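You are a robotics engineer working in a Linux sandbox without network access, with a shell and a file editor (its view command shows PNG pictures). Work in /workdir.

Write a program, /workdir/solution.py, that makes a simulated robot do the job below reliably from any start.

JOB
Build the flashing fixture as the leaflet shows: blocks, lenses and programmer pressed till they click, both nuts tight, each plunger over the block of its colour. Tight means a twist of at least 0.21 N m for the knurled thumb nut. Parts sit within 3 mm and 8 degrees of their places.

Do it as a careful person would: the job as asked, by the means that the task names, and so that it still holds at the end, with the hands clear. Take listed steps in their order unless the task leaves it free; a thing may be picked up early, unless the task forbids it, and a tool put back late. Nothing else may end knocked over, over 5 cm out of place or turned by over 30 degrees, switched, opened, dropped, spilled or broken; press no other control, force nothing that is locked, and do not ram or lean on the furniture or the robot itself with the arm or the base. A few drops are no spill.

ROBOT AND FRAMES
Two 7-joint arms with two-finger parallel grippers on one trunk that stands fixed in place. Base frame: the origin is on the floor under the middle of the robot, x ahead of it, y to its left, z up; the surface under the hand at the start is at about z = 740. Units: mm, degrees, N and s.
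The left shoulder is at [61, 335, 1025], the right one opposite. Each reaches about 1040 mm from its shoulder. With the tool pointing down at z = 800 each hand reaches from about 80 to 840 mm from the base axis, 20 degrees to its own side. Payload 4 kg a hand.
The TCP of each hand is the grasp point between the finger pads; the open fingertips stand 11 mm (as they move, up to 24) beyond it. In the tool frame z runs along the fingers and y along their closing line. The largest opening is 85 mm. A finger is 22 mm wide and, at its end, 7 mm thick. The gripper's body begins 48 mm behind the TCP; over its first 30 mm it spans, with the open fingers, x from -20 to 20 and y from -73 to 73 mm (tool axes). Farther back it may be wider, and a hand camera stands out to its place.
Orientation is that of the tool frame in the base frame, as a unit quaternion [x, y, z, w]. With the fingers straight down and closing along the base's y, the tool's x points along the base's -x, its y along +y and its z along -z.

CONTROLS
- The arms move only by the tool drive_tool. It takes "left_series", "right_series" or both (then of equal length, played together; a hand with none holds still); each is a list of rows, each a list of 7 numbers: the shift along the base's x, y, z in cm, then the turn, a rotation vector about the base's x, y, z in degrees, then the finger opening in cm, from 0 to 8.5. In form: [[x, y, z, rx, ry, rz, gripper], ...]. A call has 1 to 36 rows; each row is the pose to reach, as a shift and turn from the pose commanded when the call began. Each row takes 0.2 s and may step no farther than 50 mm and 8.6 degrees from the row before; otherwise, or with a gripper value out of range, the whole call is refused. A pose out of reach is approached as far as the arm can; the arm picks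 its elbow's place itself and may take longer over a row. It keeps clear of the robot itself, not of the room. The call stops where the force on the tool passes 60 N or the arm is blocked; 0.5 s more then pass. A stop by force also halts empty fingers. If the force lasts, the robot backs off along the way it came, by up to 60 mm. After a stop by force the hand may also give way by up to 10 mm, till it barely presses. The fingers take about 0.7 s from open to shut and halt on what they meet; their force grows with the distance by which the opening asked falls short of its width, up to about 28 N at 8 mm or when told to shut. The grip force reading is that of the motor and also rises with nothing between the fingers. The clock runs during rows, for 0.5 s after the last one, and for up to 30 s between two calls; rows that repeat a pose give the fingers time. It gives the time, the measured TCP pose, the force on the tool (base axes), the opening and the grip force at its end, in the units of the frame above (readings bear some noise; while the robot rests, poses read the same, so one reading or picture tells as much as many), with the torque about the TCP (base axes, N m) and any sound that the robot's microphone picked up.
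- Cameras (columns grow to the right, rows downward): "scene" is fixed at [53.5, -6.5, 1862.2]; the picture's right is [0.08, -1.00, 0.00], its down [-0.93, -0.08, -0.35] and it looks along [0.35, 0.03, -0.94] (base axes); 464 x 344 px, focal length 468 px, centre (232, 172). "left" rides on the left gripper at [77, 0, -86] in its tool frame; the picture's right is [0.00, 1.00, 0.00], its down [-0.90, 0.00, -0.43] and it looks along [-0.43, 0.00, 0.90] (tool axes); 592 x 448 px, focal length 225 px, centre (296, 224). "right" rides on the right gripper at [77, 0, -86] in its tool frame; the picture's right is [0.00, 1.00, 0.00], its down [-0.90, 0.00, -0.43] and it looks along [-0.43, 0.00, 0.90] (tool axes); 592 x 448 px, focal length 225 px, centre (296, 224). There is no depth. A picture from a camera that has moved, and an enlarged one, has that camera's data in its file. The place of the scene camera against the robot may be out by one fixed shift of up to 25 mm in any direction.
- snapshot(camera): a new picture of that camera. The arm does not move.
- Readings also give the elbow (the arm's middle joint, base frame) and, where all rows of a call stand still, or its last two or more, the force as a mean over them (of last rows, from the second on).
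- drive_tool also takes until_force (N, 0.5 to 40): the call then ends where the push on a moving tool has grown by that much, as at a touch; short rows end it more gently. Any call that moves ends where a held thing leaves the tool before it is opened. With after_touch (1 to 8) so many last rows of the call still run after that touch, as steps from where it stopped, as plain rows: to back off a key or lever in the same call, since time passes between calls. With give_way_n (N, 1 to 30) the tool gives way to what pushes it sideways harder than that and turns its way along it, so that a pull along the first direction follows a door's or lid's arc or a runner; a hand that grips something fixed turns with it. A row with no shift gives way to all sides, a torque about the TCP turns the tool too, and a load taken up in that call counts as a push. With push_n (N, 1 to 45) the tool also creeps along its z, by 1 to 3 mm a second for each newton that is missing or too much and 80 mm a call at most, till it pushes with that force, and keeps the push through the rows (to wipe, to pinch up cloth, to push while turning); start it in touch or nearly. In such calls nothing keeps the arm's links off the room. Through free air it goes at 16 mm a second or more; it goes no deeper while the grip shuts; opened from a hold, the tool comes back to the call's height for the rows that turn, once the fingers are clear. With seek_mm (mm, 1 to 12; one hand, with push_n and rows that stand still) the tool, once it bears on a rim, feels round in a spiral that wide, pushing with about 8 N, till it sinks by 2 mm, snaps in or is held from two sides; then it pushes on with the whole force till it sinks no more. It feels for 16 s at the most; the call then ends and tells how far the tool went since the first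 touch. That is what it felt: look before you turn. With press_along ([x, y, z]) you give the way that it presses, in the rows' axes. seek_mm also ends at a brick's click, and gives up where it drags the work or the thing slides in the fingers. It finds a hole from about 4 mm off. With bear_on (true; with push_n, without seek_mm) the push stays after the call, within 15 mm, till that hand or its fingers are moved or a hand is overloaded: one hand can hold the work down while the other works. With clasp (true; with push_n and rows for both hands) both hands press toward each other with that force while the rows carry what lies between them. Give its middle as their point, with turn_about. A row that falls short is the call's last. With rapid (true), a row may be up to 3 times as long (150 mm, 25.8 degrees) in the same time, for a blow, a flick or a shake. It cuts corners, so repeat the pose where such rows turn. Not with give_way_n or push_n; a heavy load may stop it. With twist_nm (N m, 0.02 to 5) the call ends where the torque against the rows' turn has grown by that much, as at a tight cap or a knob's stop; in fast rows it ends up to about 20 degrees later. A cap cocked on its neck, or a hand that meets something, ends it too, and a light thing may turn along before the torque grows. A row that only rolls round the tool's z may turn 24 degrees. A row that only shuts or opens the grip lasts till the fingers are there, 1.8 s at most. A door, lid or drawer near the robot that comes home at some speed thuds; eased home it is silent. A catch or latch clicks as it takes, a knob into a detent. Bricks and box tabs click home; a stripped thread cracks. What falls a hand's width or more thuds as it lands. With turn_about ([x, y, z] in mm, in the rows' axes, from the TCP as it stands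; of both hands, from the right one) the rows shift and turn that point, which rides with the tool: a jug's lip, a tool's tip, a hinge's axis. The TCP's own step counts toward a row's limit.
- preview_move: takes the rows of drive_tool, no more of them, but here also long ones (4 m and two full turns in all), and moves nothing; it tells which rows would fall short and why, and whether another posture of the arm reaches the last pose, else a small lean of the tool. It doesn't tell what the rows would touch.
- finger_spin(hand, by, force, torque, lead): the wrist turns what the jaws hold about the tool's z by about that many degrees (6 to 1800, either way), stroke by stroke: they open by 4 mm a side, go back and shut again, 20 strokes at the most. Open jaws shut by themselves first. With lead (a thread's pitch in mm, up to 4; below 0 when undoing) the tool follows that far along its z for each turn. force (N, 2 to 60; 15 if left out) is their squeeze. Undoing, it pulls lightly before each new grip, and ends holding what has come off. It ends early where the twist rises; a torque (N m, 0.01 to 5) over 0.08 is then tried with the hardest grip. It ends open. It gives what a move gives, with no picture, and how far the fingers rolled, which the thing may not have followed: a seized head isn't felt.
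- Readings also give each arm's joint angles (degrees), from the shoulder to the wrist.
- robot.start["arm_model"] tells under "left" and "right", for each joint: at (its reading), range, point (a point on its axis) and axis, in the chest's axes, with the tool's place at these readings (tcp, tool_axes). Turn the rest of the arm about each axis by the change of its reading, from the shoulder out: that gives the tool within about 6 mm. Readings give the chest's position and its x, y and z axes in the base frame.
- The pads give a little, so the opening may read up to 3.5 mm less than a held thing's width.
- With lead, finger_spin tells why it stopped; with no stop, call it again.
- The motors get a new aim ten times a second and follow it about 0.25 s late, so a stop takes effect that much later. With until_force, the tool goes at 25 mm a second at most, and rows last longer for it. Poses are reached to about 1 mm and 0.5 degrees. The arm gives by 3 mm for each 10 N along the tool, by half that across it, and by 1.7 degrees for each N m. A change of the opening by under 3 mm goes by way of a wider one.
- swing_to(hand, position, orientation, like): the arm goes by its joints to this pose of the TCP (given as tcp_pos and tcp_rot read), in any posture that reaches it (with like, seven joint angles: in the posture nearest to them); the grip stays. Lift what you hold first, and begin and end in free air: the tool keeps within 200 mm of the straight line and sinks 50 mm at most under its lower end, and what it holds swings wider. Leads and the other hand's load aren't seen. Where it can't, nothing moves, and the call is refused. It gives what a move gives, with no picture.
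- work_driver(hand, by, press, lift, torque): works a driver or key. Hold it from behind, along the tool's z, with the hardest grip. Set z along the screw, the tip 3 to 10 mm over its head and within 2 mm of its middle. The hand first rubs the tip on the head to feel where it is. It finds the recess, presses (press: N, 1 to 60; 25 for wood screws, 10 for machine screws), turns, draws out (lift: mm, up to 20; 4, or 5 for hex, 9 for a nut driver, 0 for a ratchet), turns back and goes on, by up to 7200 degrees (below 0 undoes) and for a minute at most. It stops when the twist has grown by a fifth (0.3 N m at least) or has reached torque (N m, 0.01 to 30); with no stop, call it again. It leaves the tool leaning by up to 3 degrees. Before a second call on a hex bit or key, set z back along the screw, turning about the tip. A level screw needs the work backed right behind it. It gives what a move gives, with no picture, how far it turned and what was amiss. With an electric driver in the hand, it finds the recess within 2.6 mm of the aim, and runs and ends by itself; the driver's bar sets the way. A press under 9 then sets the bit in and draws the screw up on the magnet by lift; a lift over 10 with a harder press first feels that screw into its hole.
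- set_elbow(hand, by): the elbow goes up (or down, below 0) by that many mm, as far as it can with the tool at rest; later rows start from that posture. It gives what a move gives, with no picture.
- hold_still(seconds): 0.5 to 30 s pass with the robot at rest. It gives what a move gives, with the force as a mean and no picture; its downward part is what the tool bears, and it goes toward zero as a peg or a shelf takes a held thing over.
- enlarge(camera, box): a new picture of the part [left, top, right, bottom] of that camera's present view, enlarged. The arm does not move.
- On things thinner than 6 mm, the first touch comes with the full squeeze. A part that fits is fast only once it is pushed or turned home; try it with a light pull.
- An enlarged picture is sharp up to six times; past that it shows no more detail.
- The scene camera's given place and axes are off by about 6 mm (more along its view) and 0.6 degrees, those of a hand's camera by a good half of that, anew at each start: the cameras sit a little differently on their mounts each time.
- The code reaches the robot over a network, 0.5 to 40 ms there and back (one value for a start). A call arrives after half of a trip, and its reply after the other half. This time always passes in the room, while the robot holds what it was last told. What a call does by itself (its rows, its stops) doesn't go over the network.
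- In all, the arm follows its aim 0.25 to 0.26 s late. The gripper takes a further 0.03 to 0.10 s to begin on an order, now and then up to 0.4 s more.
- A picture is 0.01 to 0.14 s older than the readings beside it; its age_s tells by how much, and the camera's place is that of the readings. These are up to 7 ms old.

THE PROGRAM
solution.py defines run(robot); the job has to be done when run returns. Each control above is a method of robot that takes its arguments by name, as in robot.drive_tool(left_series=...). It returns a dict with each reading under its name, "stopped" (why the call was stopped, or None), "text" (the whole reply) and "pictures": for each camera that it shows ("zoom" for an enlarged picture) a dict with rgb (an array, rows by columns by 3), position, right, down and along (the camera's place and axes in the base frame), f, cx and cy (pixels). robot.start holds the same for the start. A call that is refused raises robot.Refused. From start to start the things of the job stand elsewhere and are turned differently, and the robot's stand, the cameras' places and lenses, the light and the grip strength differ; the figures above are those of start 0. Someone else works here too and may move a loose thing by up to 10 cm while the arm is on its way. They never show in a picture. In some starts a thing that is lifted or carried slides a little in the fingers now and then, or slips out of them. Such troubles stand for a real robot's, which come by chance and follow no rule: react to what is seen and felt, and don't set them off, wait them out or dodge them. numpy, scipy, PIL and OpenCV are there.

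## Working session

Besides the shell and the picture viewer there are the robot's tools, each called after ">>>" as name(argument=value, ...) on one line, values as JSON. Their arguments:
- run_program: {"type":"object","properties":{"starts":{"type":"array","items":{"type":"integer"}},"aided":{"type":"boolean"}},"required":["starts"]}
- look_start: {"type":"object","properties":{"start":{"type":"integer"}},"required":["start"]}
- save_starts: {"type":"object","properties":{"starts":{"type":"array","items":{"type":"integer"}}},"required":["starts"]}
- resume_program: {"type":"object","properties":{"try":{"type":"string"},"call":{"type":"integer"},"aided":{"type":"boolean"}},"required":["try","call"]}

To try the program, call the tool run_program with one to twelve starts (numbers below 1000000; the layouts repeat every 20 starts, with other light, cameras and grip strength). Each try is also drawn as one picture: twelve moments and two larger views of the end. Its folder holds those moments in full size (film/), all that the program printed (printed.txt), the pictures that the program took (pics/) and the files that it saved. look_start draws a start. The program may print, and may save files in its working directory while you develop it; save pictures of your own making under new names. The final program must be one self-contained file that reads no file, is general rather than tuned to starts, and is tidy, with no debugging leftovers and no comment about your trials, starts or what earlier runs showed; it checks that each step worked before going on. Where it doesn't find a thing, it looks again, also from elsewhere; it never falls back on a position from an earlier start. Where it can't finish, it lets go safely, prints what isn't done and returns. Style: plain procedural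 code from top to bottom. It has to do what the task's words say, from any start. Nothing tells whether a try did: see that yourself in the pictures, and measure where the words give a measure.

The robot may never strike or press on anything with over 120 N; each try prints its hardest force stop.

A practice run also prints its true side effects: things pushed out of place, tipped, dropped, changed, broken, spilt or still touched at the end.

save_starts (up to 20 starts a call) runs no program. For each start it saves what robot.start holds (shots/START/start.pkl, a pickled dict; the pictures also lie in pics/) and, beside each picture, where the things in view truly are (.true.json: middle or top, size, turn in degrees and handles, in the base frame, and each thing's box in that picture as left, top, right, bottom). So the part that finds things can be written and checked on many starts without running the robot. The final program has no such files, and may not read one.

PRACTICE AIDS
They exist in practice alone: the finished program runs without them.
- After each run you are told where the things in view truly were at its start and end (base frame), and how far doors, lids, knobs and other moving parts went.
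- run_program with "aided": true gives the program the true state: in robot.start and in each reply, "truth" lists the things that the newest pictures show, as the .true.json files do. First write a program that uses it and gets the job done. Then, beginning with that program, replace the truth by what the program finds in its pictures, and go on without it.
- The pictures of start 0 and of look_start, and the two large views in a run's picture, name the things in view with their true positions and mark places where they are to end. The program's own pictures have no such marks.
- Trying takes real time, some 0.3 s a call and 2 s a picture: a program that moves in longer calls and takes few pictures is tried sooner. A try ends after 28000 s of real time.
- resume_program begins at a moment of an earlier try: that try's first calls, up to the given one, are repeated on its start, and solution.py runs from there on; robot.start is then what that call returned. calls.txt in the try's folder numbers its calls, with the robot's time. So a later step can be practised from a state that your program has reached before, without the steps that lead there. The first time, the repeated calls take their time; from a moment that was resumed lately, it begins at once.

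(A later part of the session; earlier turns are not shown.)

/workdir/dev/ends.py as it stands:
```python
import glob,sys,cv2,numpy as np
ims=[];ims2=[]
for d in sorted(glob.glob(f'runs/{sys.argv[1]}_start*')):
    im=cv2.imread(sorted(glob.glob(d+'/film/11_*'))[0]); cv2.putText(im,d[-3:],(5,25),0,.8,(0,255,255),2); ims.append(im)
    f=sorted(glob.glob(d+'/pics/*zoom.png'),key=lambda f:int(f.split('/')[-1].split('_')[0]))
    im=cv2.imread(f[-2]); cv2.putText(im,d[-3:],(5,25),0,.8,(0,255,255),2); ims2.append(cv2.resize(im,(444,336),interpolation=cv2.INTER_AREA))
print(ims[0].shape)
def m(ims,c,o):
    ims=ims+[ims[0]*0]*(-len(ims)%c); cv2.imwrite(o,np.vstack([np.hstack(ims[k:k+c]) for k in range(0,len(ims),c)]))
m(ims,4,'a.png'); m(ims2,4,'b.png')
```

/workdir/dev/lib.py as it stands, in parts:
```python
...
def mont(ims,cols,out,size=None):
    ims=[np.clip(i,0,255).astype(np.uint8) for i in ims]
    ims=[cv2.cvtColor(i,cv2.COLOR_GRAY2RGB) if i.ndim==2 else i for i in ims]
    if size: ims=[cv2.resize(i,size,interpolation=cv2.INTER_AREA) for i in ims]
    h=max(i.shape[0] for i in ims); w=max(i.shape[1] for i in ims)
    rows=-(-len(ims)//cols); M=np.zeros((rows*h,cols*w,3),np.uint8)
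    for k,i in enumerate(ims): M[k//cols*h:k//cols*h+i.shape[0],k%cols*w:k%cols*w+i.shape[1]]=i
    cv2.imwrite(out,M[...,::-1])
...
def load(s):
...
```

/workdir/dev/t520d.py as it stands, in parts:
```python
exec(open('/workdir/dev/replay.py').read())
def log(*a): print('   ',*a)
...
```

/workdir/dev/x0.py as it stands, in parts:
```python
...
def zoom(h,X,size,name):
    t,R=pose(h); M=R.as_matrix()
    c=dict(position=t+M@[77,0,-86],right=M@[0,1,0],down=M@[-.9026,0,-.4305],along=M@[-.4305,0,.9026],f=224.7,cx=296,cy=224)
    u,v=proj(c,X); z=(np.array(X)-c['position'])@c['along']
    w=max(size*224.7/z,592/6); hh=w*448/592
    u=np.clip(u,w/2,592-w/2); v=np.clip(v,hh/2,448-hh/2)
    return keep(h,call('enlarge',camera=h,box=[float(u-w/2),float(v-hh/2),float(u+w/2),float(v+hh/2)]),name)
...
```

>>> run_program(starts=[620,621,622,623,624,625,626,627,628,629])

```text
start 620: the program ran to its end; ended at 1968 s after 1109 calls; force stops 0; side effects: none; picture: runs/030_start620/film.png
truly, at the start (base frame, mm): blue fixture base middle [440.0, 30.0, 798.0], turned -90.0 degrees; brown nest plate middle [405.0, 387.0, 760.0], turned 0.0 degrees; silver bridge bar middle [405.0, 317.0, 761.0], turned 0.0 degrees; short brass bush middle [380.0, 495.0, 748.0], turned 174.0 degrees; long black sleeve middle [227.0, 119.0, 760.0], turned 140.0 degrees; short brass bush middle [292.0, 112.0, 748.0], turned 152.0 degrees; long black sleeve middle [289.0, 66.0, 760.0], turned 140.0 degrees; white nest ring middle [297.0, -96.0, 748.0], turned -105.0 degrees; red plunger middle [349.0, -319.0, 752.0], turned 75.0 degrees; white nest ring middle [562.0, -113.0, 748.0], turned 82.0 degrees; yellow plunger middle [537.0, -46.0, 748.0], turned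 24.0 degrees; white nest ring middle [592.0, -360.0, 748.0], turned -139.0 degrees; blue plunger middle [260.0, -315.0, 756.0], turned 42.0 degrees; knurled thumb nut middle [232.0, -380.0, 747.0], turned -69.0 degrees; knurled thumb nut middle [270.0, -456.0, 747.0], turned -136.0 degrees; red probe block middle [344.0, -207.0, 756.0], turned 68.0 degrees
truly, at the end (base frame, mm): blue fixture base middle [440.0, 30.0, 798.0], turned -90.0 degrees; brown nest plate middle [441.0, 31.0, 784.0], turned -90.0 degrees; silver bridge bar middle [440.0, 30.0, 833.0], turned -90.0 degrees; short brass bush middle [440.0, -85.0, 772.0], turned 85.0 degrees; long black sleeve middle [440.0, -85.0, 808.0], turned 105.0 degrees; short brass bush middle [440.0, 146.0, 772.0], turned 162.0 degrees; long black sleeve middle [440.0, 145.0, 808.0], turned 159.0 degrees; white nest ring middle [441.0, 31.0, 789.0], turned -89.0 degrees; red plunger middle [336.0, -359.0, 752.0], turned -110.0 degrees; white nest ring middle [441.0, -31.0, 789.0], turned 78.0 degrees; yellow plunger middle [537.0, -46.0, 748.0], turned 24.0 degrees; white nest ring middle [441.0, 93.0, 789.0], turned -85.0 degrees; blue plunger middle [260.0, -315.0, 756.0], turned 42.0 degrees; knurled thumb nut middle [440.0, 145.0, 845.0], turned -43.0 degrees; knurled thumb nut middle [486.0, -271.0, 758.0], turned 5.0 degrees; red probe block middle [440.0, 92.0, 777.0], turned 0.0 degrees
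The nut has slipped out; looking for it.
The red plunger is not where it was; looking for it.
The nut has slipped out; looking for it.
The nut is not where it was; looking for it.
Not done: nut, red plunger, yellow plunger, blue plunger

start 621: the program ran to its end; ended at 1127 s after 634 calls; force stops 0; side effects: none; picture: runs/030_start621/film.png
truly, at the start (base frame, mm): blue fixture base middle [490.0, 130.0, 798.0], turned -90.0 degrees; brown nest plate middle [448.0, 504.0, 760.0], turned 2.0 degrees; silver bridge bar middle [450.0, 434.0, 761.0], turned 2.0 degrees; short brass bush middle [400.0, 186.0, 748.0], turned -5.0 degrees; long black sleeve middle [664.0, 388.0, 760.0], turned 57.0 degrees; short brass bush middle [610.0, 105.0, 748.0], turned -140.0 degrees; long black sleeve middle [378.0, 266.0, 760.0], turned -30.0 degrees; white nest ring middle [511.0, -83.0, 752.0], turned 17.0 degrees; red plunger middle [612.0, 21.0, 748.0], turned -45.0 degrees; white nest ring middle [323.0, -233.0, 752.0], turned -57.0 degrees; yellow plunger middle [359.0, 96.0, 748.0], turned -25.0 degrees; white nest ring middle [656.0, -222.0, 748.0], turned -5.0 degrees; blue plunger middle [295.0, -73.0, 756.0], turned 102.0 degrees; knurled thumb nut middle [356.0, -7.0, 747.0], turned 17.0 degrees; knurled thumb nut middle [446.0, -349.0, 747.0], turned -173.0 degrees; red probe block middle [345.0, -60.0, 756.0], turned -91.0 degrees
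truly, at the end (base frame, mm): blue fixture base middle [489.0, 131.0, 798.0], turned -90.0 degrees; brown nest plate middle [489.0, 131.0, 784.0], turned -90.0 degrees; silver bridge bar middle [489.0, 130.0, 833.0], turned -90.0 degrees; short brass bush middle [489.0, 15.0, 772.0], turned -23.0 degrees; long black sleeve middle [488.0, 246.0, 808.0], turned 41.0 degrees; short brass bush middle [489.0, 245.0, 772.0], turned -113.0 degrees; long black sleeve middle [489.0, 16.0, 808.0], turned -65.0 degrees; white nest ring middle [489.0, 194.0, 789.0], turned 17.0 degrees; red plunger middle [490.0, 193.0, 826.0], turned -22.0 degrees; white nest ring middle [489.0, 69.0, 789.0], turned -47.0 degrees; yellow plunger middle [488.0, 130.0, 826.0], turned -13.0 degrees; white nest ring middle [489.0, 132.0, 789.0], turned 36.0 degrees; blue plunger middle [489.0, 68.0, 826.0], turned 152.0 degrees; knurled thumb nut middle [489.0, 246.0, 845.0], turned 33.0 degrees; knurled thumb nut middle [489.0, 16.0, 845.0], turned -164.0 degrees; red probe block middle [489.0, 193.0, 777.0], turned -180.0 degrees
The fixture is built.

start 622: the program ran to its end; ended at 1170 s after 642 calls; force stops 0; side effects: none; picture: runs/030_start622/film.png
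truly, at the start (base frame, mm): blue fixture base middle [440.0, -20.0, 798.0], turned -90.0 degrees; brown nest plate middle [409.0, 362.0, 760.0], turned -8.0 degrees; silver bridge bar middle [399.0, 293.0, 761.0], turned -8.0 degrees; short brass bush middle [321.0, 61.0, 748.0], turned 133.0 degrees; long black sleeve middle [551.0, -33.0, 760.0], turned 83.0 degrees; short brass bush middle [243.0, -33.0, 748.0], turned -9.0 degrees; long black sleeve middle [567.0, 148.0, 760.0], turned 80.0 degrees; white nest ring middle [592.0, -286.0, 748.0], turned 139.0 degrees; red plunger middle [295.0, -51.0, 748.0], turned -151.0 degrees; white nest ring middle [470.0, -331.0, 752.0], turned 117.0 degrees; yellow plunger middle [228.0, -216.0, 748.0], turned -159.0 degrees; white nest ring middle [323.0, -226.0, 752.0], turned 76.0 degrees; blue plunger middle [584.0, -212.0, 748.0], turned -9.0 degrees; knurled thumb nut middle [299.0, -522.0, 747.0], turned 24.0 degrees; knurled thumb nut middle [616.0, -398.0, 747.0], turned -121.0 degrees; red probe block middle [298.0, -290.0, 756.0], turned -17.0 degrees
truly, at the end (base frame, mm): blue fixture base middle [439.0, -20.0, 798.0], turned -90.0 degrees; brown nest plate middle [440.0, -20.0, 784.0], turned -90.0 degrees; silver bridge bar middle [439.0, -20.0, 833.0], turned -90.0 degrees; short brass bush middle [439.0, 95.0, 772.0], turned 113.0 degrees; long black sleeve middle [440.0, 95.0, 808.0], turned 79.0 degrees; short brass bush middle [439.0, -135.0, 772.0], turned -2.0 degrees; long black sleeve middle [439.0, -134.0, 808.0], turned 45.0 degrees; white nest ring middle [439.0, -82.0, 789.0], turned 169.0 degrees; red plunger middle [439.0, 42.0, 826.0], turned 78.0 degrees; white nest ring middle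 [440.0, 43.0, 789.0], turned 165.0 degrees; yellow plunger middle [440.0, -20.0, 826.0], turned -178.0 degrees; white nest ring middle [440.0, -21.0, 789.0], turned 100.0 degrees; blue plunger middle [439.0, -82.0, 826.0], turned 43.0 degrees; knurled thumb nut middle [439.0, -135.0, 845.0], turned 57.0 degrees; knurled thumb nut middle [439.0, 95.0, 845.0], turned -98.0 degrees; red probe block middle [439.0, 42.0, 777.0], turned 0.0 degrees
The fixture is built.

start 623: the program ran to its end; ended at 1239 s after 661 calls; force stops 0; side effects: none; picture: runs/030_start623/film.png
truly, at the start (base frame, mm): blue fixture base middle [490.0, 30.0, 798.0], turned -90.0 degrees; brown nest plate middle [455.0, 387.0, 760.0], turned 0.0 degrees; silver bridge bar middle [455.0, 317.0, 761.0], turned 0.0 degrees; short brass bush middle [300.0, 125.0, 748.0], turned -8.0 degrees; long black sleeve middle [608.0, 193.0, 760.0], turned 162.0 degrees; short brass bush middle [600.0, 135.0, 748.0], turned -133.0 degrees; long black sleeve middle [466.0, 500.0, 760.0], turned -127.0 degrees; white nest ring middle [351.0, 72.0, 748.0], turned 89.0 degrees; red plunger middle [649.0, -214.0, 748.0], turned 144.0 degrees; white nest ring middle [496.0, -341.0, 752.0], turned -71.0 degrees; yellow plunger middle [607.0, 67.0, 748.0], turned 151.0 degrees; white nest ring middle [318.0, -60.0, 748.0], turned -11.0 degrees; blue plunger middle [386.0, 7.0, 748.0], turned -84.0 degrees; knurled thumb nut middle [392.0, -473.0, 747.0], turned 20.0 degrees; knurled thumb nut middle [362.0, -416.0, 747.0], turned -15.0 degrees; red probe block middle [623.0, -443.0, 752.0], turned 166.0 degrees
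truly, at the end (base frame, mm): blue fixture base middle [490.0, 30.0, 798.0], turned -90.0 degrees; brown nest plate middle [490.0, 31.0, 784.0], turned -90.0 degrees; silver bridge bar middle [490.0, 30.0, 833.0], turned -90.0 degrees; short brass bush middle [490.0, -85.0, 772.0], turned -50.0 degrees; long black sleeve middle [490.0, -84.0, 808.0], turned 144.0 degrees; short brass bush middle [489.0, 145.0, 772.0], turned -125.0 degrees; long black sleeve middle [490.0, 145.0, 808.0], turned -170.0 degrees; white nest ring middle [491.0, 30.0, 789.0], turned 74.0 degrees; red plunger middle [491.0, 92.0, 826.0], turned -170.0 degrees; white nest ring middle [491.0, 93.0, 789.0], turned -23.0 degrees; yellow plunger middle [490.0, 30.0, 826.0], turned -40.0 degrees; white nest ring middle [491.0, -31.0, 789.0], turned -12.0 degrees; blue plunger middle [490.0, -32.0, 826.0], turned 134.0 degrees; knurled thumb nut middle [490.0, 145.0, 845.0], turned 66.0 degrees; knurled thumb nut middle [490.0, -85.0, 845.0], turned 42.0 degrees; red probe block middle [490.0, 92.0, 777.0], turned -90.0 degrees
The fixture is built.

start 624: the program ran to its end; ended at 1271 s after 699 calls; force stops 0; side effects: none; picture: runs/030_start624/film.png
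truly, at the start (base frame, mm): blue fixture base middle [462.0, 206.0, 798.0], turned 35.0 degrees; brown nest plate middle [501.0, 534.0, 760.0], turned 0.0 degrees; silver bridge bar middle [501.0, 464.0, 761.0], turned 0.0 degrees; short brass bush middle [401.0, 400.0, 752.0], turned -90.0 degrees; long black sleeve middle [680.0, 253.0, 760.0], turned -35.0 degrees; short brass bush middle [419.0, 367.0, 752.0], turned 90.0 degrees; long black sleeve middle [501.0, 662.0, 760.0], turned 86.0 degrees; white nest ring middle [667.0, 83.0, 748.0], turned -8.0 degrees; red plunger middle [340.0, -188.0, 754.0], turned -76.0 degrees; white nest ring middle [457.0, -178.0, 752.0], turned 63.0 degrees; yellow plunger middle [395.0, 46.0, 748.0], turned -59.0 degrees; white nest ring middle [779.0, -71.0, 748.0], turned -81.0 degrees; blue plunger middle [588.0, -223.0, 755.0], turned 115.0 degrees; knurled thumb nut middle [538.0, -111.0, 751.0], turned 165.0 degrees; knurled thumb nut middle [406.0, -264.0, 747.0], turned 167.0 degrees; red probe block middle [391.0, -119.0, 756.0], turned -45.0 degrees
truly, at the end (base frame, mm): blue fixture base middle [462.0, 207.0, 798.0], turned 35.0 degrees; brown nest plate middle [462.0, 207.0, 784.0], turned 35.0 degrees; silver bridge bar middle [462.0, 207.0, 833.0], turned 35.0 degrees; short brass bush middle [368.0, 141.0, 772.0], turned -99.0 degrees; long black sleeve middle [556.0, 272.0, 808.0], turned -27.0 degrees; short brass bush middle [557.0, 272.0, 772.0], turned 89.0 degrees; long black sleeve middle [367.0, 140.0, 808.0], turned 17.0 degrees; white nest ring middle [463.0, 207.0, 789.0], turned -7.0 degrees; red plunger middle [411.0, 172.0, 826.0], turned -176.0 degrees; white nest ring middle [412.0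, 172.0, 789.0], turned 90.0 degrees; yellow plunger middle [463.0, 207.0, 826.0], turned -29.0 degrees; white nest ring middle [514.0, 243.0, 789.0], turned -46.0 degrees; blue plunger middle [513.0, 242.0, 826.0], turned -173.0 degrees; knurled thumb nut middle [367.0, 141.0, 845.0], turned 173.0 degrees; knurled thumb nut middle [556.0, 272.0, 845.0], turned -156.0 degrees; red probe block middle [411.0, 171.0, 777.0], turned -56.0 degrees
The blue block was not grasped; looking for it.
The fixture is built.

start 625: the program ran to its end; ended at 1241 s after 692 calls; force stops 0; side effects: none; picture: runs/030_start625/film.png
truly, at the start (base frame, mm): blue fixture base middle [490.0, 130.0, 798.0], turned -90.0 degrees; brown nest plate middle [471.0, 494.0, 760.0], turned -5.0 degrees; silver bridge bar middle [464.0, 424.0, 761.0], turned -5.0 degrees; short brass bush middle [491.0, 332.0, 752.0], turned -60.0 degrees; long black sleeve middle [273.0, 420.0, 760.0], turned -171.0 degrees; short brass bush middle [355.0, 338.0, 752.0], turned 143.0 degrees; long black sleeve middle [302.0, 190.0, 760.0], turned 39.0 degrees; white nest ring middle [611.0, 110.0, 748.0], turned 85.0 degrees; red plunger middle [517.0, -116.0, 752.0], turned -7.0 degrees; white nest ring middle [371.0, 35.0, 748.0], turned 7.0 degrees; yellow plunger middle [384.0, -91.0, 752.0], turned 66.0 degrees; white nest ring middle [653.0, -162.0, 748.0], turned -79.0 degrees; blue plunger middle [291.0, -244.0, 754.0], turned -102.0 degrees; knurled thumb nut middle [448.0, -241.0, 751.0], turned 131.0 degrees; knurled thumb nut middle [282.0, 114.0, 747.0], turned 104.0 degrees; red probe block middle [321.0, -176.0, 756.0], turned 47.0 degrees
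truly, at the end (base frame, mm): blue fixture base middle [490.0, 131.0, 798.0], turned -90.0 degrees; brown nest plate middle [490.0, 130.0, 784.0], turned -90.0 degrees; silver bridge bar middle [490.0, 131.0, 833.0], turned -90.0 degrees; short brass bush middle [490.0, 246.0, 772.0], turned -63.0 degrees; long black sleeve middle [490.0, 15.0, 808.0], turned 130.0 degrees; short brass bush middle [489.0, 15.0, 772.0], turned 34.0 degrees; long black sleeve middle [489.0, 246.0, 808.0], turned 71.0 degrees; white nest ring middle [489.0, 68.0, 789.0], turned 69.0 degrees; red plunger middle [490.0, 193.0, 826.0], turned -136.0 degrees; white nest ring middle [489.0, 192.0, 789.0], turned 5.0 degrees; yellow plunger middle [491.0, 131.0, 826.0], turned 73.0 degrees; white nest ring middle [489.0, 130.0, 789.0], turned -60.0 degrees; blue plunger middle [490.0, 68.0, 826.0], turned 70.0 degrees; knurled thumb nut middle [490.0, 16.0, 845.0], turned 125.0 degrees; knurled thumb nut middle [490.0, 246.0, 845.0], turned 116.0 degrees; red probe block middle [490.0, 193.0, 777.0], turned 0.0 degrees
The blue block has slipped out; looking for it.
The fixture is built.

start 626: the program ran to its end; ended at 1263 s after 717 calls; force stops 0; side effects: none; picture: runs/030_start626/film.png
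truly, at the start (base frame, mm): blue fixture base middle [540.0, 180.0, 798.0], turned -90.0 degrees; brown nest plate middle [504.0, 544.0, 760.0], turned -2.0 degrees; silver bridge bar middle [502.0, 474.0, 761.0], turned -2.0 degrees; short brass bush middle [371.0, 424.0, 752.0], turned 45.0 degrees; long black sleeve middle [392.0, 260.0, 760.0], turned -55.0 degrees; short brass bush middle [668.0, 319.0, 748.0], turned -49.0 degrees; long black sleeve middle [697.0, 397.0, 760.0], turned 1.0 degrees; white nest ring middle [675.0, 46.0, 748.0], turned 171.0 degrees; red plunger middle [480.0, -3.0, 756.0], turned 50.0 degrees; white nest ring middle [532.0, -95.0, 752.0], turned 61.0 degrees; yellow plunger middle [419.0, -196.0, 752.0], turned 116.0 degrees; white nest ring middle [465.0, -255.0, 750.0], turned -105.0 degrees; blue plunger middle [557.0, -292.0, 748.0], turned 98.0 degrees; knurled thumb nut middle [724.0, -264.0, 747.0], turned 164.0 degrees; knurled thumb nut middle [776.0, -136.0, 747.0], turned -23.0 degrees; red probe block middle [426.0, 84.0, 752.0], turned 6.0 degrees
truly, at the end (base frame, mm): blue fixture base middle [540.0, 180.0, 798.0], turned -90.0 degrees; brown nest plate middle [540.0, 181.0, 784.0], turned -90.0 degrees; silver bridge bar middle [540.0, 180.0, 833.0], turned -90.0 degrees; short brass bush middle [540.0, 65.0, 772.0], turned 16.0 degrees; long black sleeve middle [540.0, 295.0, 808.0], turned -52.0 degrees; short brass bush middle [540.0, 295.0, 772.0], turned -52.0 degrees; long black sleeve middle [540.0, 65.0, 808.0], turned -46.0 degrees; white nest ring middle [540.0, 181.0, 789.0], turned 159.0 degrees; red plunger middle [540.0, 242.0, 826.0], turned -144.0 degrees; white nest ring middle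 [541.0, 243.0, 789.0], turned 60.0 degrees; yellow plunger middle [540.0, 180.0, 826.0], turned 59.0 degrees; white nest ring middle [540.0, 118.0, 789.0], turned -142.0 degrees; blue plunger middle [540.0, 117.0, 826.0], turned -150.0 degrees; knurled thumb nut middle [540.0, 295.0, 845.0], turned -143.0 degrees; knurled thumb nut middle [540.0, 65.0, 845.0], turned -25.0 degrees; red probe block middle [540.0, 242.0, 777.0], turned -90.0 degrees
The yellow block has slipped out; looking for it.
The fixture is built.

start 627: the program ran to its end; ended at 1249 s after 682 calls; force stops 0; side effects: none; picture: runs/030_start627/film.png
truly, at the start (base frame, mm): blue fixture base middle [640.0, 80.0, 798.0], turned -90.0 degrees; brown nest plate middle [605.0, 437.0, 760.0], turned 0.0 degrees; silver bridge bar middle [605.0, 367.0, 761.0], turned 0.0 degrees; short brass bush middle [497.0, 92.0, 748.0], turned -91.0 degrees; long black sleeve middle [420.0, 343.0, 760.0], turned -124.0 degrees; short brass bush middle [746.0, 220.0, 748.0], turned 54.0 degrees; long black sleeve middle [742.0, 312.0, 764.0], turned -164.0 degrees; white nest ring middle [663.0, -237.0, 752.0], turned 99.0 degrees; red plunger middle [443.0, -312.0, 757.0], turned 84.0 degrees; white nest ring middle [888.0, -292.0, 748.0], turned -25.0 degrees; yellow plunger middle [581.0, -101.0, 758.0], turned -175.0 degrees; white nest ring middle [547.0, -278.0, 752.0], turned 68.0 degrees; blue plunger middle [538.0, 26.0, 748.0], turned 127.0 degrees; knurled thumb nut middle [480.0, -138.0, 751.0], turned 95.0 degrees; knurled thumb nut middle [434.0, -214.0, 747.0], turned 116.0 degrees; red probe block middle [824.0, -244.0, 752.0], turned 163.0 degrees
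truly, at the end (base frame, mm): blue fixture base middle [640.0, 80.0, 798.0], turned -90.0 degrees; brown nest plate middle [640.0, 80.0, 784.0], turned -90.0 degrees; silver bridge bar middle [640.0, 81.0, 833.0], turned -90.0 degrees; short brass bush middle [640.0, 195.0, 772.0], turned -72.0 degrees; long black sleeve middle [640.0, 195.0, 808.0], turned -148.0 degrees; short brass bush middle [640.0, -35.0, 772.0], turned 26.0 degrees; long black sleeve middle [640.0, -35.0, 808.0], turned 162.0 degrees; white nest ring middle [640.0, 143.0, 789.0], turned 148.0 degrees; red plunger middle [640.0, 142.0, 826.0], turned -156.0 degrees; white nest ring middle [639.0, 18.0, 789.0], turned -63.0 degrees; yellow plunger middle [640.0, 81.0, 826.0], turned 171.0 degrees; white nest ring middle [640.0, 81.0, 789.0], turned 65.0 degrees; blue plunger middle [640.0, 18.0, 826.0], turned 81.0 degrees; knurled thumb nut middle [640.0, 195.0, 845.0], turned 63.0 degrees; knurled thumb nut middle [640.0, -35.0, 845.0], turned 114.0 degrees; red probe block middle [640.0, 142.0, 777.0], turned -90.0 degrees
The ring was not grasped; looking for it.
The fixture is built.

start 628: the program ran to its end; ended at 1144 s after 649 calls; force stops 0; side effects: none; picture: runs/030_start628/film.png
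truly, at the start (base frame, mm): blue fixture base middle [490.0, 130.0, 798.0], turned -90.0 degrees; brown nest plate middle [457.0, 477.0, 760.0], turned 0.0 degrees; silver bridge bar middle [457.0, 407.0, 761.0], turned 0.0 degrees; short brass bush middle [343.0, 173.0, 748.0], turned 24.0 degrees; long black sleeve middle [606.0, 140.0, 760.0], turned 133.0 degrees; short brass bush middle [271.0, 414.0, 748.0], turned -95.0 degrees; long black sleeve middle [624.0, 355.0, 760.0], turned 104.0 degrees; white nest ring middle [289.0, 60.0, 748.0], turned 164.0 degrees; red plunger middle [471.0, -246.0, 752.0], turned -1.0 degrees; white nest ring middle [495.0, -354.0, 748.0], turned 149.0 degrees; yellow plunger middle [267.0, -192.0, 749.0], turned 39.0 degrees; white nest ring middle [383.0, 53.0, 748.0], turned -11.0 degrees; blue plunger middle [440.0, -68.0, 752.0], turned 90.0 degrees; knurled thumb nut middle [411.0, -227.0, 751.0], turned 82.0 degrees; knurled thumb nut middle [646.0, -219.0, 747.0], turned 77.0 degrees; red probe block middle [382.0, -154.0, 756.0], turned 21.0 degrees
truly, at the end (base frame, mm): blue fixture base middle [490.0, 131.0, 798.0], turned -90.0 degrees; brown nest plate middle [490.0, 131.0, 784.0], turned -90.0 degrees; silver bridge bar middle [490.0, 131.0, 833.0], turned -90.0 degrees; short brass bush middle [490.0, 246.0, 772.0], turned 33.0 degrees; long black sleeve middle [490.0, 16.0, 808.0], turned 118.0 degrees; short brass bush middle [490.0, 16.0, 772.0], turned -156.0 degrees; long black sleeve middle [490.0, 246.0, 808.0], turned 97.0 degrees; white nest ring middle [490.0, 131.0, 789.0], turned 150.0 degrees; red plunger middle [490.0, 192.0, 826.0], turned -144.0 degrees; white nest ring middle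 [490.0, 69.0, 789.0], turned -163.0 degrees; yellow plunger middle [490.0, 130.0, 826.0], turned 87.0 degrees; white nest ring middle [491.0, 193.0, 789.0], turned -23.0 degrees; blue plunger middle [491.0, 68.0, 826.0], turned 163.0 degrees; knurled thumb nut middle [490.0, 246.0, 845.0], turned 100.0 degrees; knurled thumb nut middle [490.0, 16.0, 845.0], turned 87.0 degrees; red probe block middle [490.0, 193.0, 777.0], turned 0.0 degrees
The nut was not grasped; looking for it.
The fixture is built.

start 629: the program ran to its end; ended at 1345 s after 726 calls; force stops 0; side effects: none; picture: runs/030_start629/film.png
truly, at the start (base frame, mm): blue fixture base middle [490.0, 180.0, 798.0], turned -90.0 degrees; brown nest plate middle [489.0, 548.0, 760.0], turned -2.0 degrees; silver bridge bar middle [486.0, 478.0, 761.0], turned -2.0 degrees; short brass bush middle [297.0, 189.0, 748.0], turned -78.0 degrees; long black sleeve middle [399.0, 413.0, 764.0], turned 9.0 degrees; short brass bush middle [618.0, 272.0, 748.0], turned 46.0 degrees; long black sleeve middle [614.0, 172.0, 760.0], turned -23.0 degrees; white nest ring middle [631.0, -134.0, 750.0], turned -156.0 degrees; red plunger middle [341.0, 114.0, 748.0], turned -158.0 degrees; white nest ring middle [386.0, -140.0, 752.0], turned 166.0 degrees; yellow plunger middle [447.0, -204.0, 752.0], turned -101.0 degrees; white nest ring middle [733.0, -179.0, 748.0], turned -33.0 degrees; blue plunger middle [484.0, -301.0, 748.0], turned 89.0 degrees; knurled thumb nut middle [490.0, -193.0, 751.0], turned -66.0 degrees; knurled thumb nut middle [284.0, -110.0, 747.0], turned -163.0 degrees; red probe block middle [646.0, -47.0, 752.0], turned 94.0 degrees
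truly, at the end (base frame, mm): blue fixture base middle [489.0, 180.0, 798.0], turned -90.0 degrees; brown nest plate middle [489.0, 180.0, 784.0], turned -90.0 degrees; silver bridge bar middle [489.0, 180.0, 833.0], turned -90.0 degrees; short brass bush middle [488.0, 65.0, 772.0], turned -108.0 degrees; long black sleeve middle [489.0, 65.0, 808.0], turned -39.0 degrees; short brass bush middle [489.0, 295.0, 772.0], turned 52.0 degrees; long black sleeve middle [489.0, 295.0, 808.0], turned -15.0 degrees; white nest ring middle [489.0, 181.0, 789.0], turned -108.0 degrees; red plunger middle [489.0, 242.0, 826.0], turned 85.0 degrees; white nest ring middle [490.0, 242.0, 789.0], turned 171.0 degrees; yellow plunger middle [489.0, 180.0, 826.0], turned -23.0 degrees; white nest ring middle [488.0, 119.0, 789.0], turned 7.0 degrees; blue plunger middle [489.0, 118.0, 826.0], turned 74.0 degrees; knurled thumb nut middle [488.0, 65.0, 845.0], turned -66.0 degrees; knurled thumb nut middle [489.0, 295.0, 845.0], turned 173.0 degrees; red probe block middle [489.0, 242.0, 777.0], turned 0.0 degrees
The bush has slipped out; looking for it.
The fixture is built.
```

```bash
cd /workdir; cmp solution.py dev/final_v3.py && echo same
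python3 dev/ends.py 030; python3 - <<'E'
import glob,json,numpy as np
for f in sorted(glob.glob('runs/030_start620/pics/*zoom.json'),key=lambda f:int(f.split('/')[-1].split('_')[0])):
    n=int(f.split('/')[-1].split('_')[0])
    if n>440:
        j=json.load(open(f)); print(n, np.round(j['position']).astype(int).tolist(), round(j['f']), end=' | ')
E
```

```text
same
(400, 640, 3)
445 [422, -238, 1091] 437 | 448 [486, -271, 965] 727 | 451 [560, -349, 936] 732 | 454 [537, -177, 937] 734 | 458 [488, -273, 960] 729 | 461 [537, -179, 932] 735 | 464 [560, -349, 932] 731 | 467 [656, -198, 956] 730 | 470 [634, -292, 933] 733 | 473 [613, -208, 952] 733 | 476 [394, -350, 1086] 434 | 479 [519, -379, 965] 730 | 483 [591, -301, 936] 731 | 486 [572, -471, 936] 730 | 489 [485, -274, 960] 730 | 492 [557, -351, 932] 731 | 495 [536, -181, 931] 729 | 498 [512, -355, 960] 732 | 501 [568, -444, 931] 729 | 504 [475, -265, 937] 732 | 507 [313, -480, 1085] 434 | 510 [314, -359, 956] 734 | 514 [303, -444, 935] 730 | 517 [322, -273, 936] 732 | 520 [296, -424, 946] 732 | 523 [262, -502, 927] 730 | 526 [324, -343, 927] 728 | 529 [389, -368, 949] 728 | 532 [337, -274, 940] 730 | 535 [377, -454, 932] 735 | 538 [332, -347, 950] 735 | 541 [324, -434, 931] 731 | 545 [335, -261, 931] 733 | 549 [423, 553, 1163] 373 | 552 [427, 133, 1163] 372 | 555 [580, 190, 1180] 372 | 558 [580, 492, 1181] 376 | 561 [744, 476, 1174] 372 | 564 [745, 205, 1173] 373 | 568 [424, -554, 1162] 374 | 571 [429, -131, 1163] 376 | 574 [581, -189, 1181] 379 | 578 [581, -489, 1180] 377 | 581 [746, -475, 1172] 373 | 584 [745, -204, 1173] 377 | 587 [491, -144, 962] 733 | 591 [584, -197, 931] 730 | 594 [515, -40, 934] 737 | 597 [479, -273, 960] 728 | 600 [553, -351, 931] 732 | 603 [468, -187, 941] 732 | 606 [669, -202, 957] 731 | 610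 [647, -294, 933] 732 | 613 [629, -209, 952] 729 | 616 [516, -361, 960] 732 | 619 [574, -451, 931] 733 | 622 [585, -280, 931] 732 | 625 [344, -373, 879] 947 | 629 [344, -374, 814] 1335 | 633 [510, -211, 848] 1172 | 640 [400, -240, 958] 731 | 644 [484, -307, 929] 733 | 647 [438, -141, 929] 731 | 650 [404, -364, 959] 647 | 653 [346, -266, 948] 643 | 656 [393, -455, 938] 644 | 659 [472, -215, 922] 1014 | 663 [473, -214, 856] 1158 | 669 [399, -239, 1090] 435 | 672 [403, -243, 957] 732 | 675 [484, -312, 928] 730 | 679 [442, -145, 928] 731 | 682 [477, -234, 921] 1010 | 686 [478, -234, 856] 1154 | 690 [496, 198, 984] 1032 | 691 [496, 198, 984] 468 | 758 [402, 213, 1017] 1348 | 762 [486, -270, 965] 731 | 765 [560, -348, 937] 735 | 769 [536, -176, 937] 734 | 772 [487, -270, 1090] 435 | 775 [486, -271, 966] 734 | 778 [536, -176, 936] 730 | 781 [560, -346, 936] 732 | 784 [488, -271, 960] 731 | 787 [561, -349, 930] 733 | 790 [476, -185, 941] 730 | 793 [663, -201, 956] 729 | 796 [640, -293, 934] 735 | 799 [621, -209, 952] 732 | 802 [398, -132, 957] 733 | 805 [495, -175, 927] 730 | 808 [408, -27, 927] 732 | 813 [424, 553, 1163] 374 | 816 [428, 132, 1164] 376 | 819 [581, 191, 1180] 373 | 822 [580, 491, 1180] 374 | 825 [745, 476, 1173] 372 | 828 [744, 206, 1175] 374 | 832 [424, -554, 1163] 376 | 835 [428, -132, 1162] 376 | 838 [581, -189, 1180] 376 | 841 [581, -491, 1180] 377 | 844 [746, -476, 1172] 376 | 847 [746, -205, 1172] 374 | 850 [504, -143, 962] 733 | 853 [594, -199, 933] 731 | 856 [528, -40, 933] 734 | 859 [481, -273, 960] 730 | 863 [554, -351, 930] 732 | 866 [469, -187, 941] 732 | 869 [669, -202, 956] 732 | 873 [646, -294, 933] 732 | 876 [628, -210, 952] 730 | 879 [529, -305, 961] 734 | 882 [597, -389, 931] 733 | 885 [588, -216, 931] 730 | 888 [630, -255, 875] 868 | 891 [496,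 -255, 1090] 434 | 894 [486, -266, 964] 726 | 897 [534, -171, 935] 730 | 900 [561, -340, 937] 733 | 903 [488, -270, 960] 734 | 906 [560, -347, 930] 731 | 909 [474, -182, 941] 730 | 913 [663, -200, 956] 730 | 916 [641, -294, 933] 733 | 919 [622, -209, 952] 732 | 922 [299, -139, 955] 726 | 925 [401, -169, 927] 732 | 928 [294, -35, 928] 730 | 932 [423, 555, 1164] 374 | 935 [426, 133, 1163] 375 | 938 [579, 190, 1181] 376 | 941 [580, 491, 1181] 376 | 945 [746, 475, 1174] 374 | 948 [745, 204, 1174] 374 | 952 [423, -554, 1163] 377 | 955 [427, -131, 1162] 375 | 958 [581, -190, 1180] 374 | 961 [581, -490, 1180] 377 | 964 [746, -475, 1173] 377 | 968 [746, -203, 1173] 375 | 971 [480, -274, 960] 733 | 974 [530, -181, 932] 734 | 977 [552, -350, 932] 730 | 980 [669, -200, 956] 727 | 983 [647, -295, 932] 732 | 986 [627, -209, 952] 730 | 989 [343, -358, 949] 724 | 992 [350, -273, 932] 734 | 995 [333, -443, 931] 734 | 999 [487, -269, 964] 727 | 1002 [560, -348, 936] 734 | 1005 [536, -176, 936] 732 | 1008 [487, -270, 1090] 436 | 1011 [486, -270, 965] 732 | 1014 [560, -348, 936] 734 | 1017 [536, -178, 936] 730 | 1020 [488, -272, 960] 730 | 1023 [536, -179, 931] 729 | 1026 [560, -348, 931] 734 | 1029 [654, -198, 955] 729 | 1032 [633, -293, 932] 730 | 1035 [613, -209, 952] 734 | 1039 [422, 556, 1162] 372 | 1042 [427, 134, 1164] 374 | 1045 [581, 191, 1180] 375 | 1048 [580, 491, 1180] 375 | 1051 [746, 475, 1173] 372 | 1054 [745, 205, 1174] 373 | 1059 [424, -554, 1162] 375 | 1062 [428, -134, 1162] 375 | 1065 [581, -189, 1180] 378 | 1068 [581, -490, 1180] 378 | 1071 [746, -474, 1173] 377 | 1074 [747, -204, 1173] 375 | 1077 [479, -274, 961] 733 | 1080 [552, -350, 930] 726 | 1083 [531, -180, 931] 731 | 1086 [670, -200, 956] 728 | 1089 [648, -294, 933] 731 | 1092 [629, -210, 952] 732 | 1095 [345, -358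, 950] 729 | 1098 [352, -272, 931] 733 | 1101 [335, -444, 932] 734 | 1106 [424, 555, 1163] 373 | 1109 [426, 134, 1164] 376 | 1112 [580, 191, 1180] 375 | 1115 [580, 491, 1181] 375 | 1118 [746, 475, 1174] 374 | 1121 [746, 206, 1174] 372 | 1125 [423, -554, 1163] 377 | 1128 [428, -132, 1162] 374 | 1131 [581, -190, 1180] 377 | 1134 [581, -491, 1179] 375 | 1137 [747, -475, 1173] 376 | 1140 [745, -203, 1173] 377 | 1143 [480, -274, 960] 730 | 1146 [552, -351, 931] 732 | 1149 [532, -180, 931] 733 | 1152 [670, -200, 956] 732 | 1155 [647, -295, 932] 731 | 1158 [628, -210, 952] 731 | 1161 [346, -357, 950] 730 | 1164 [353, -273, 931] 733 | 1167 [335, -445, 931] 732 | 
```

View /workdir/a.png

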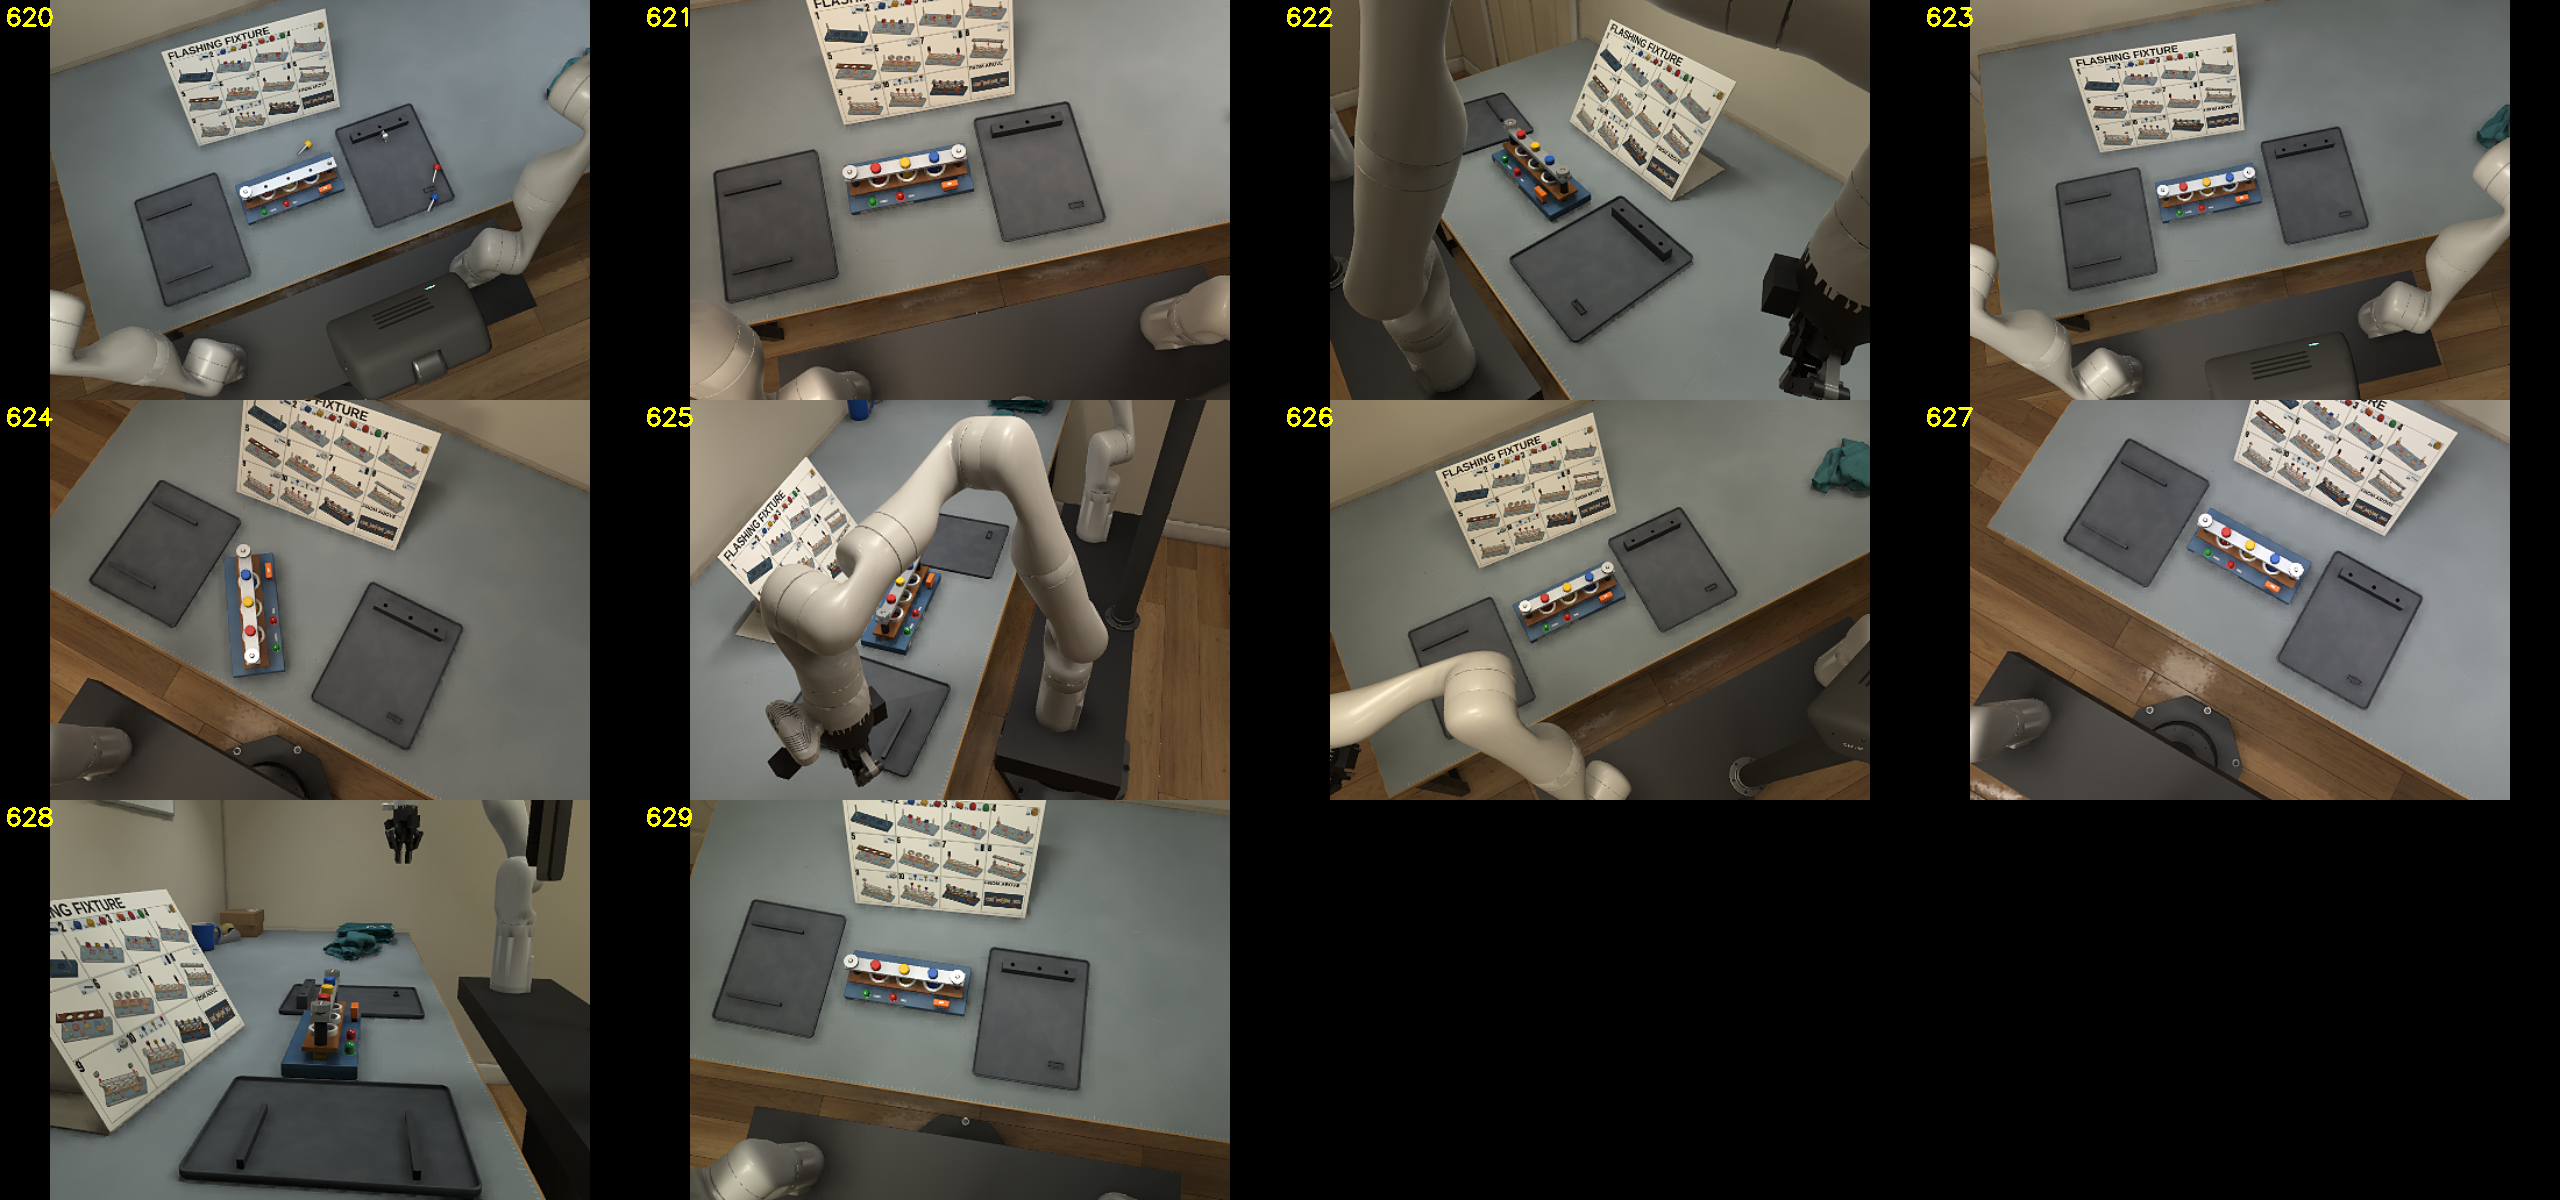

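View /workdir/runs/030_start620/film.png

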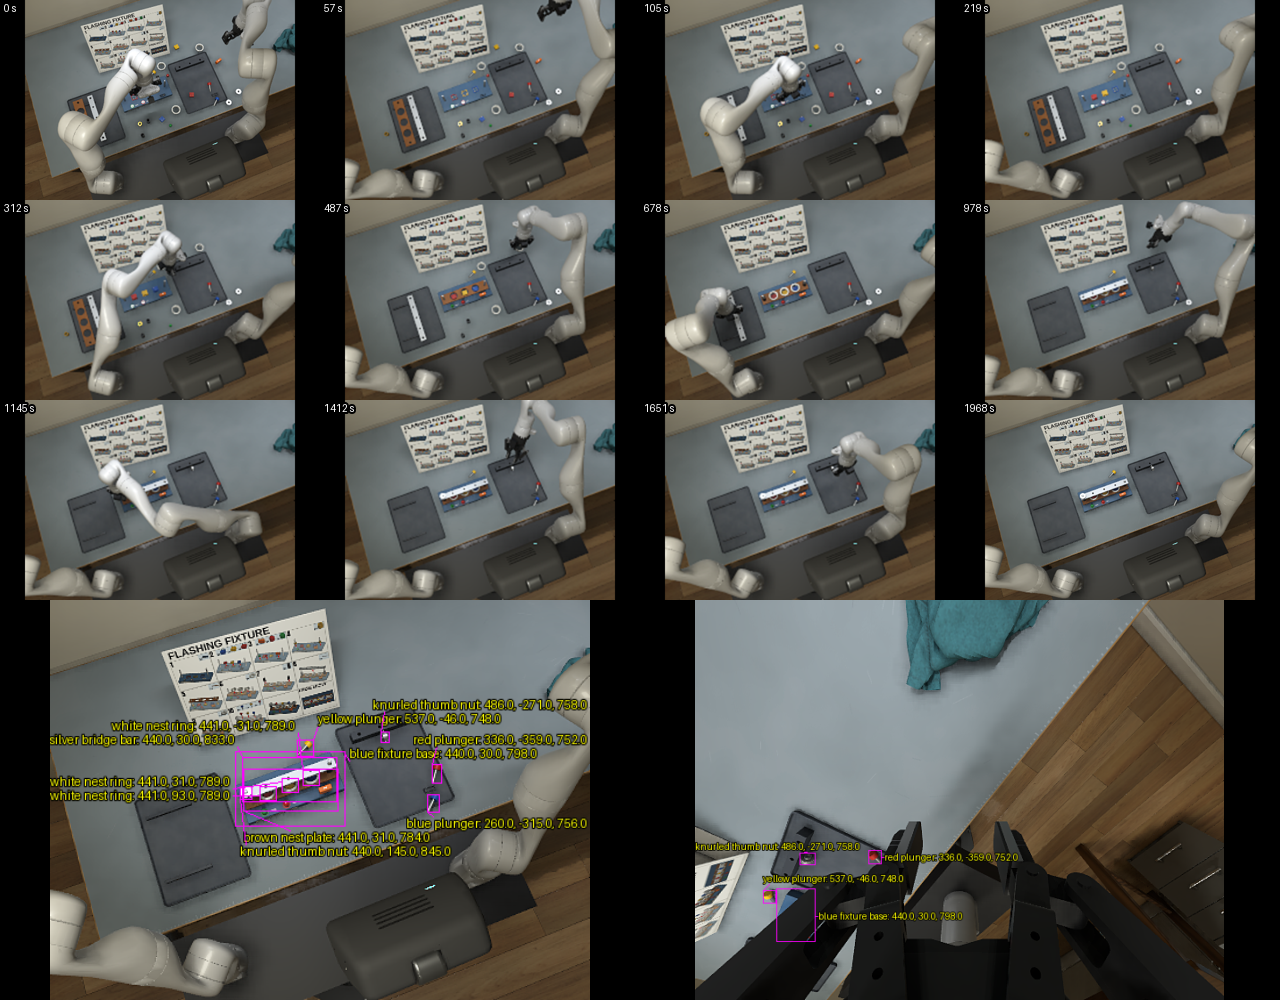

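```bash
cd /workdir; export OMP_NUM_THREADS=1 OPENBLAS_NUM_THREADS=1; cp b.png b_ends.png; ls runs/030_start620/pics | grep zoom.png | sort -n | awk -F_ '$1>395 && $1<450 {printf "%s ", $1}'; cat > dev/t620.py <<'E'
exec(open('/workdir/dev/replay.py').read())
N=[n for n in sorted(int(os.path.basename(f).split('_')[0]) for f in glob.glob('/workdir/runs/030_start620/pics/*_zoom.json')) if 425<n<455]
ims=[]
for n in N+[633,640,663,669,762,765,769,888,894]:
    im=cv2.imread(f'runs/030_start620/pics/{n}_zoom.png')[...,::-1].copy(); cv2.putText(im,str(n),(5,30),0,1,(255,255,0),2); ims.append(im)
mont(ims,4,'b.png',(480,363))
E
python3 dev/t620.py
```

```text
398 399 407 412 416 420 421 429 434 438 445 448 
```

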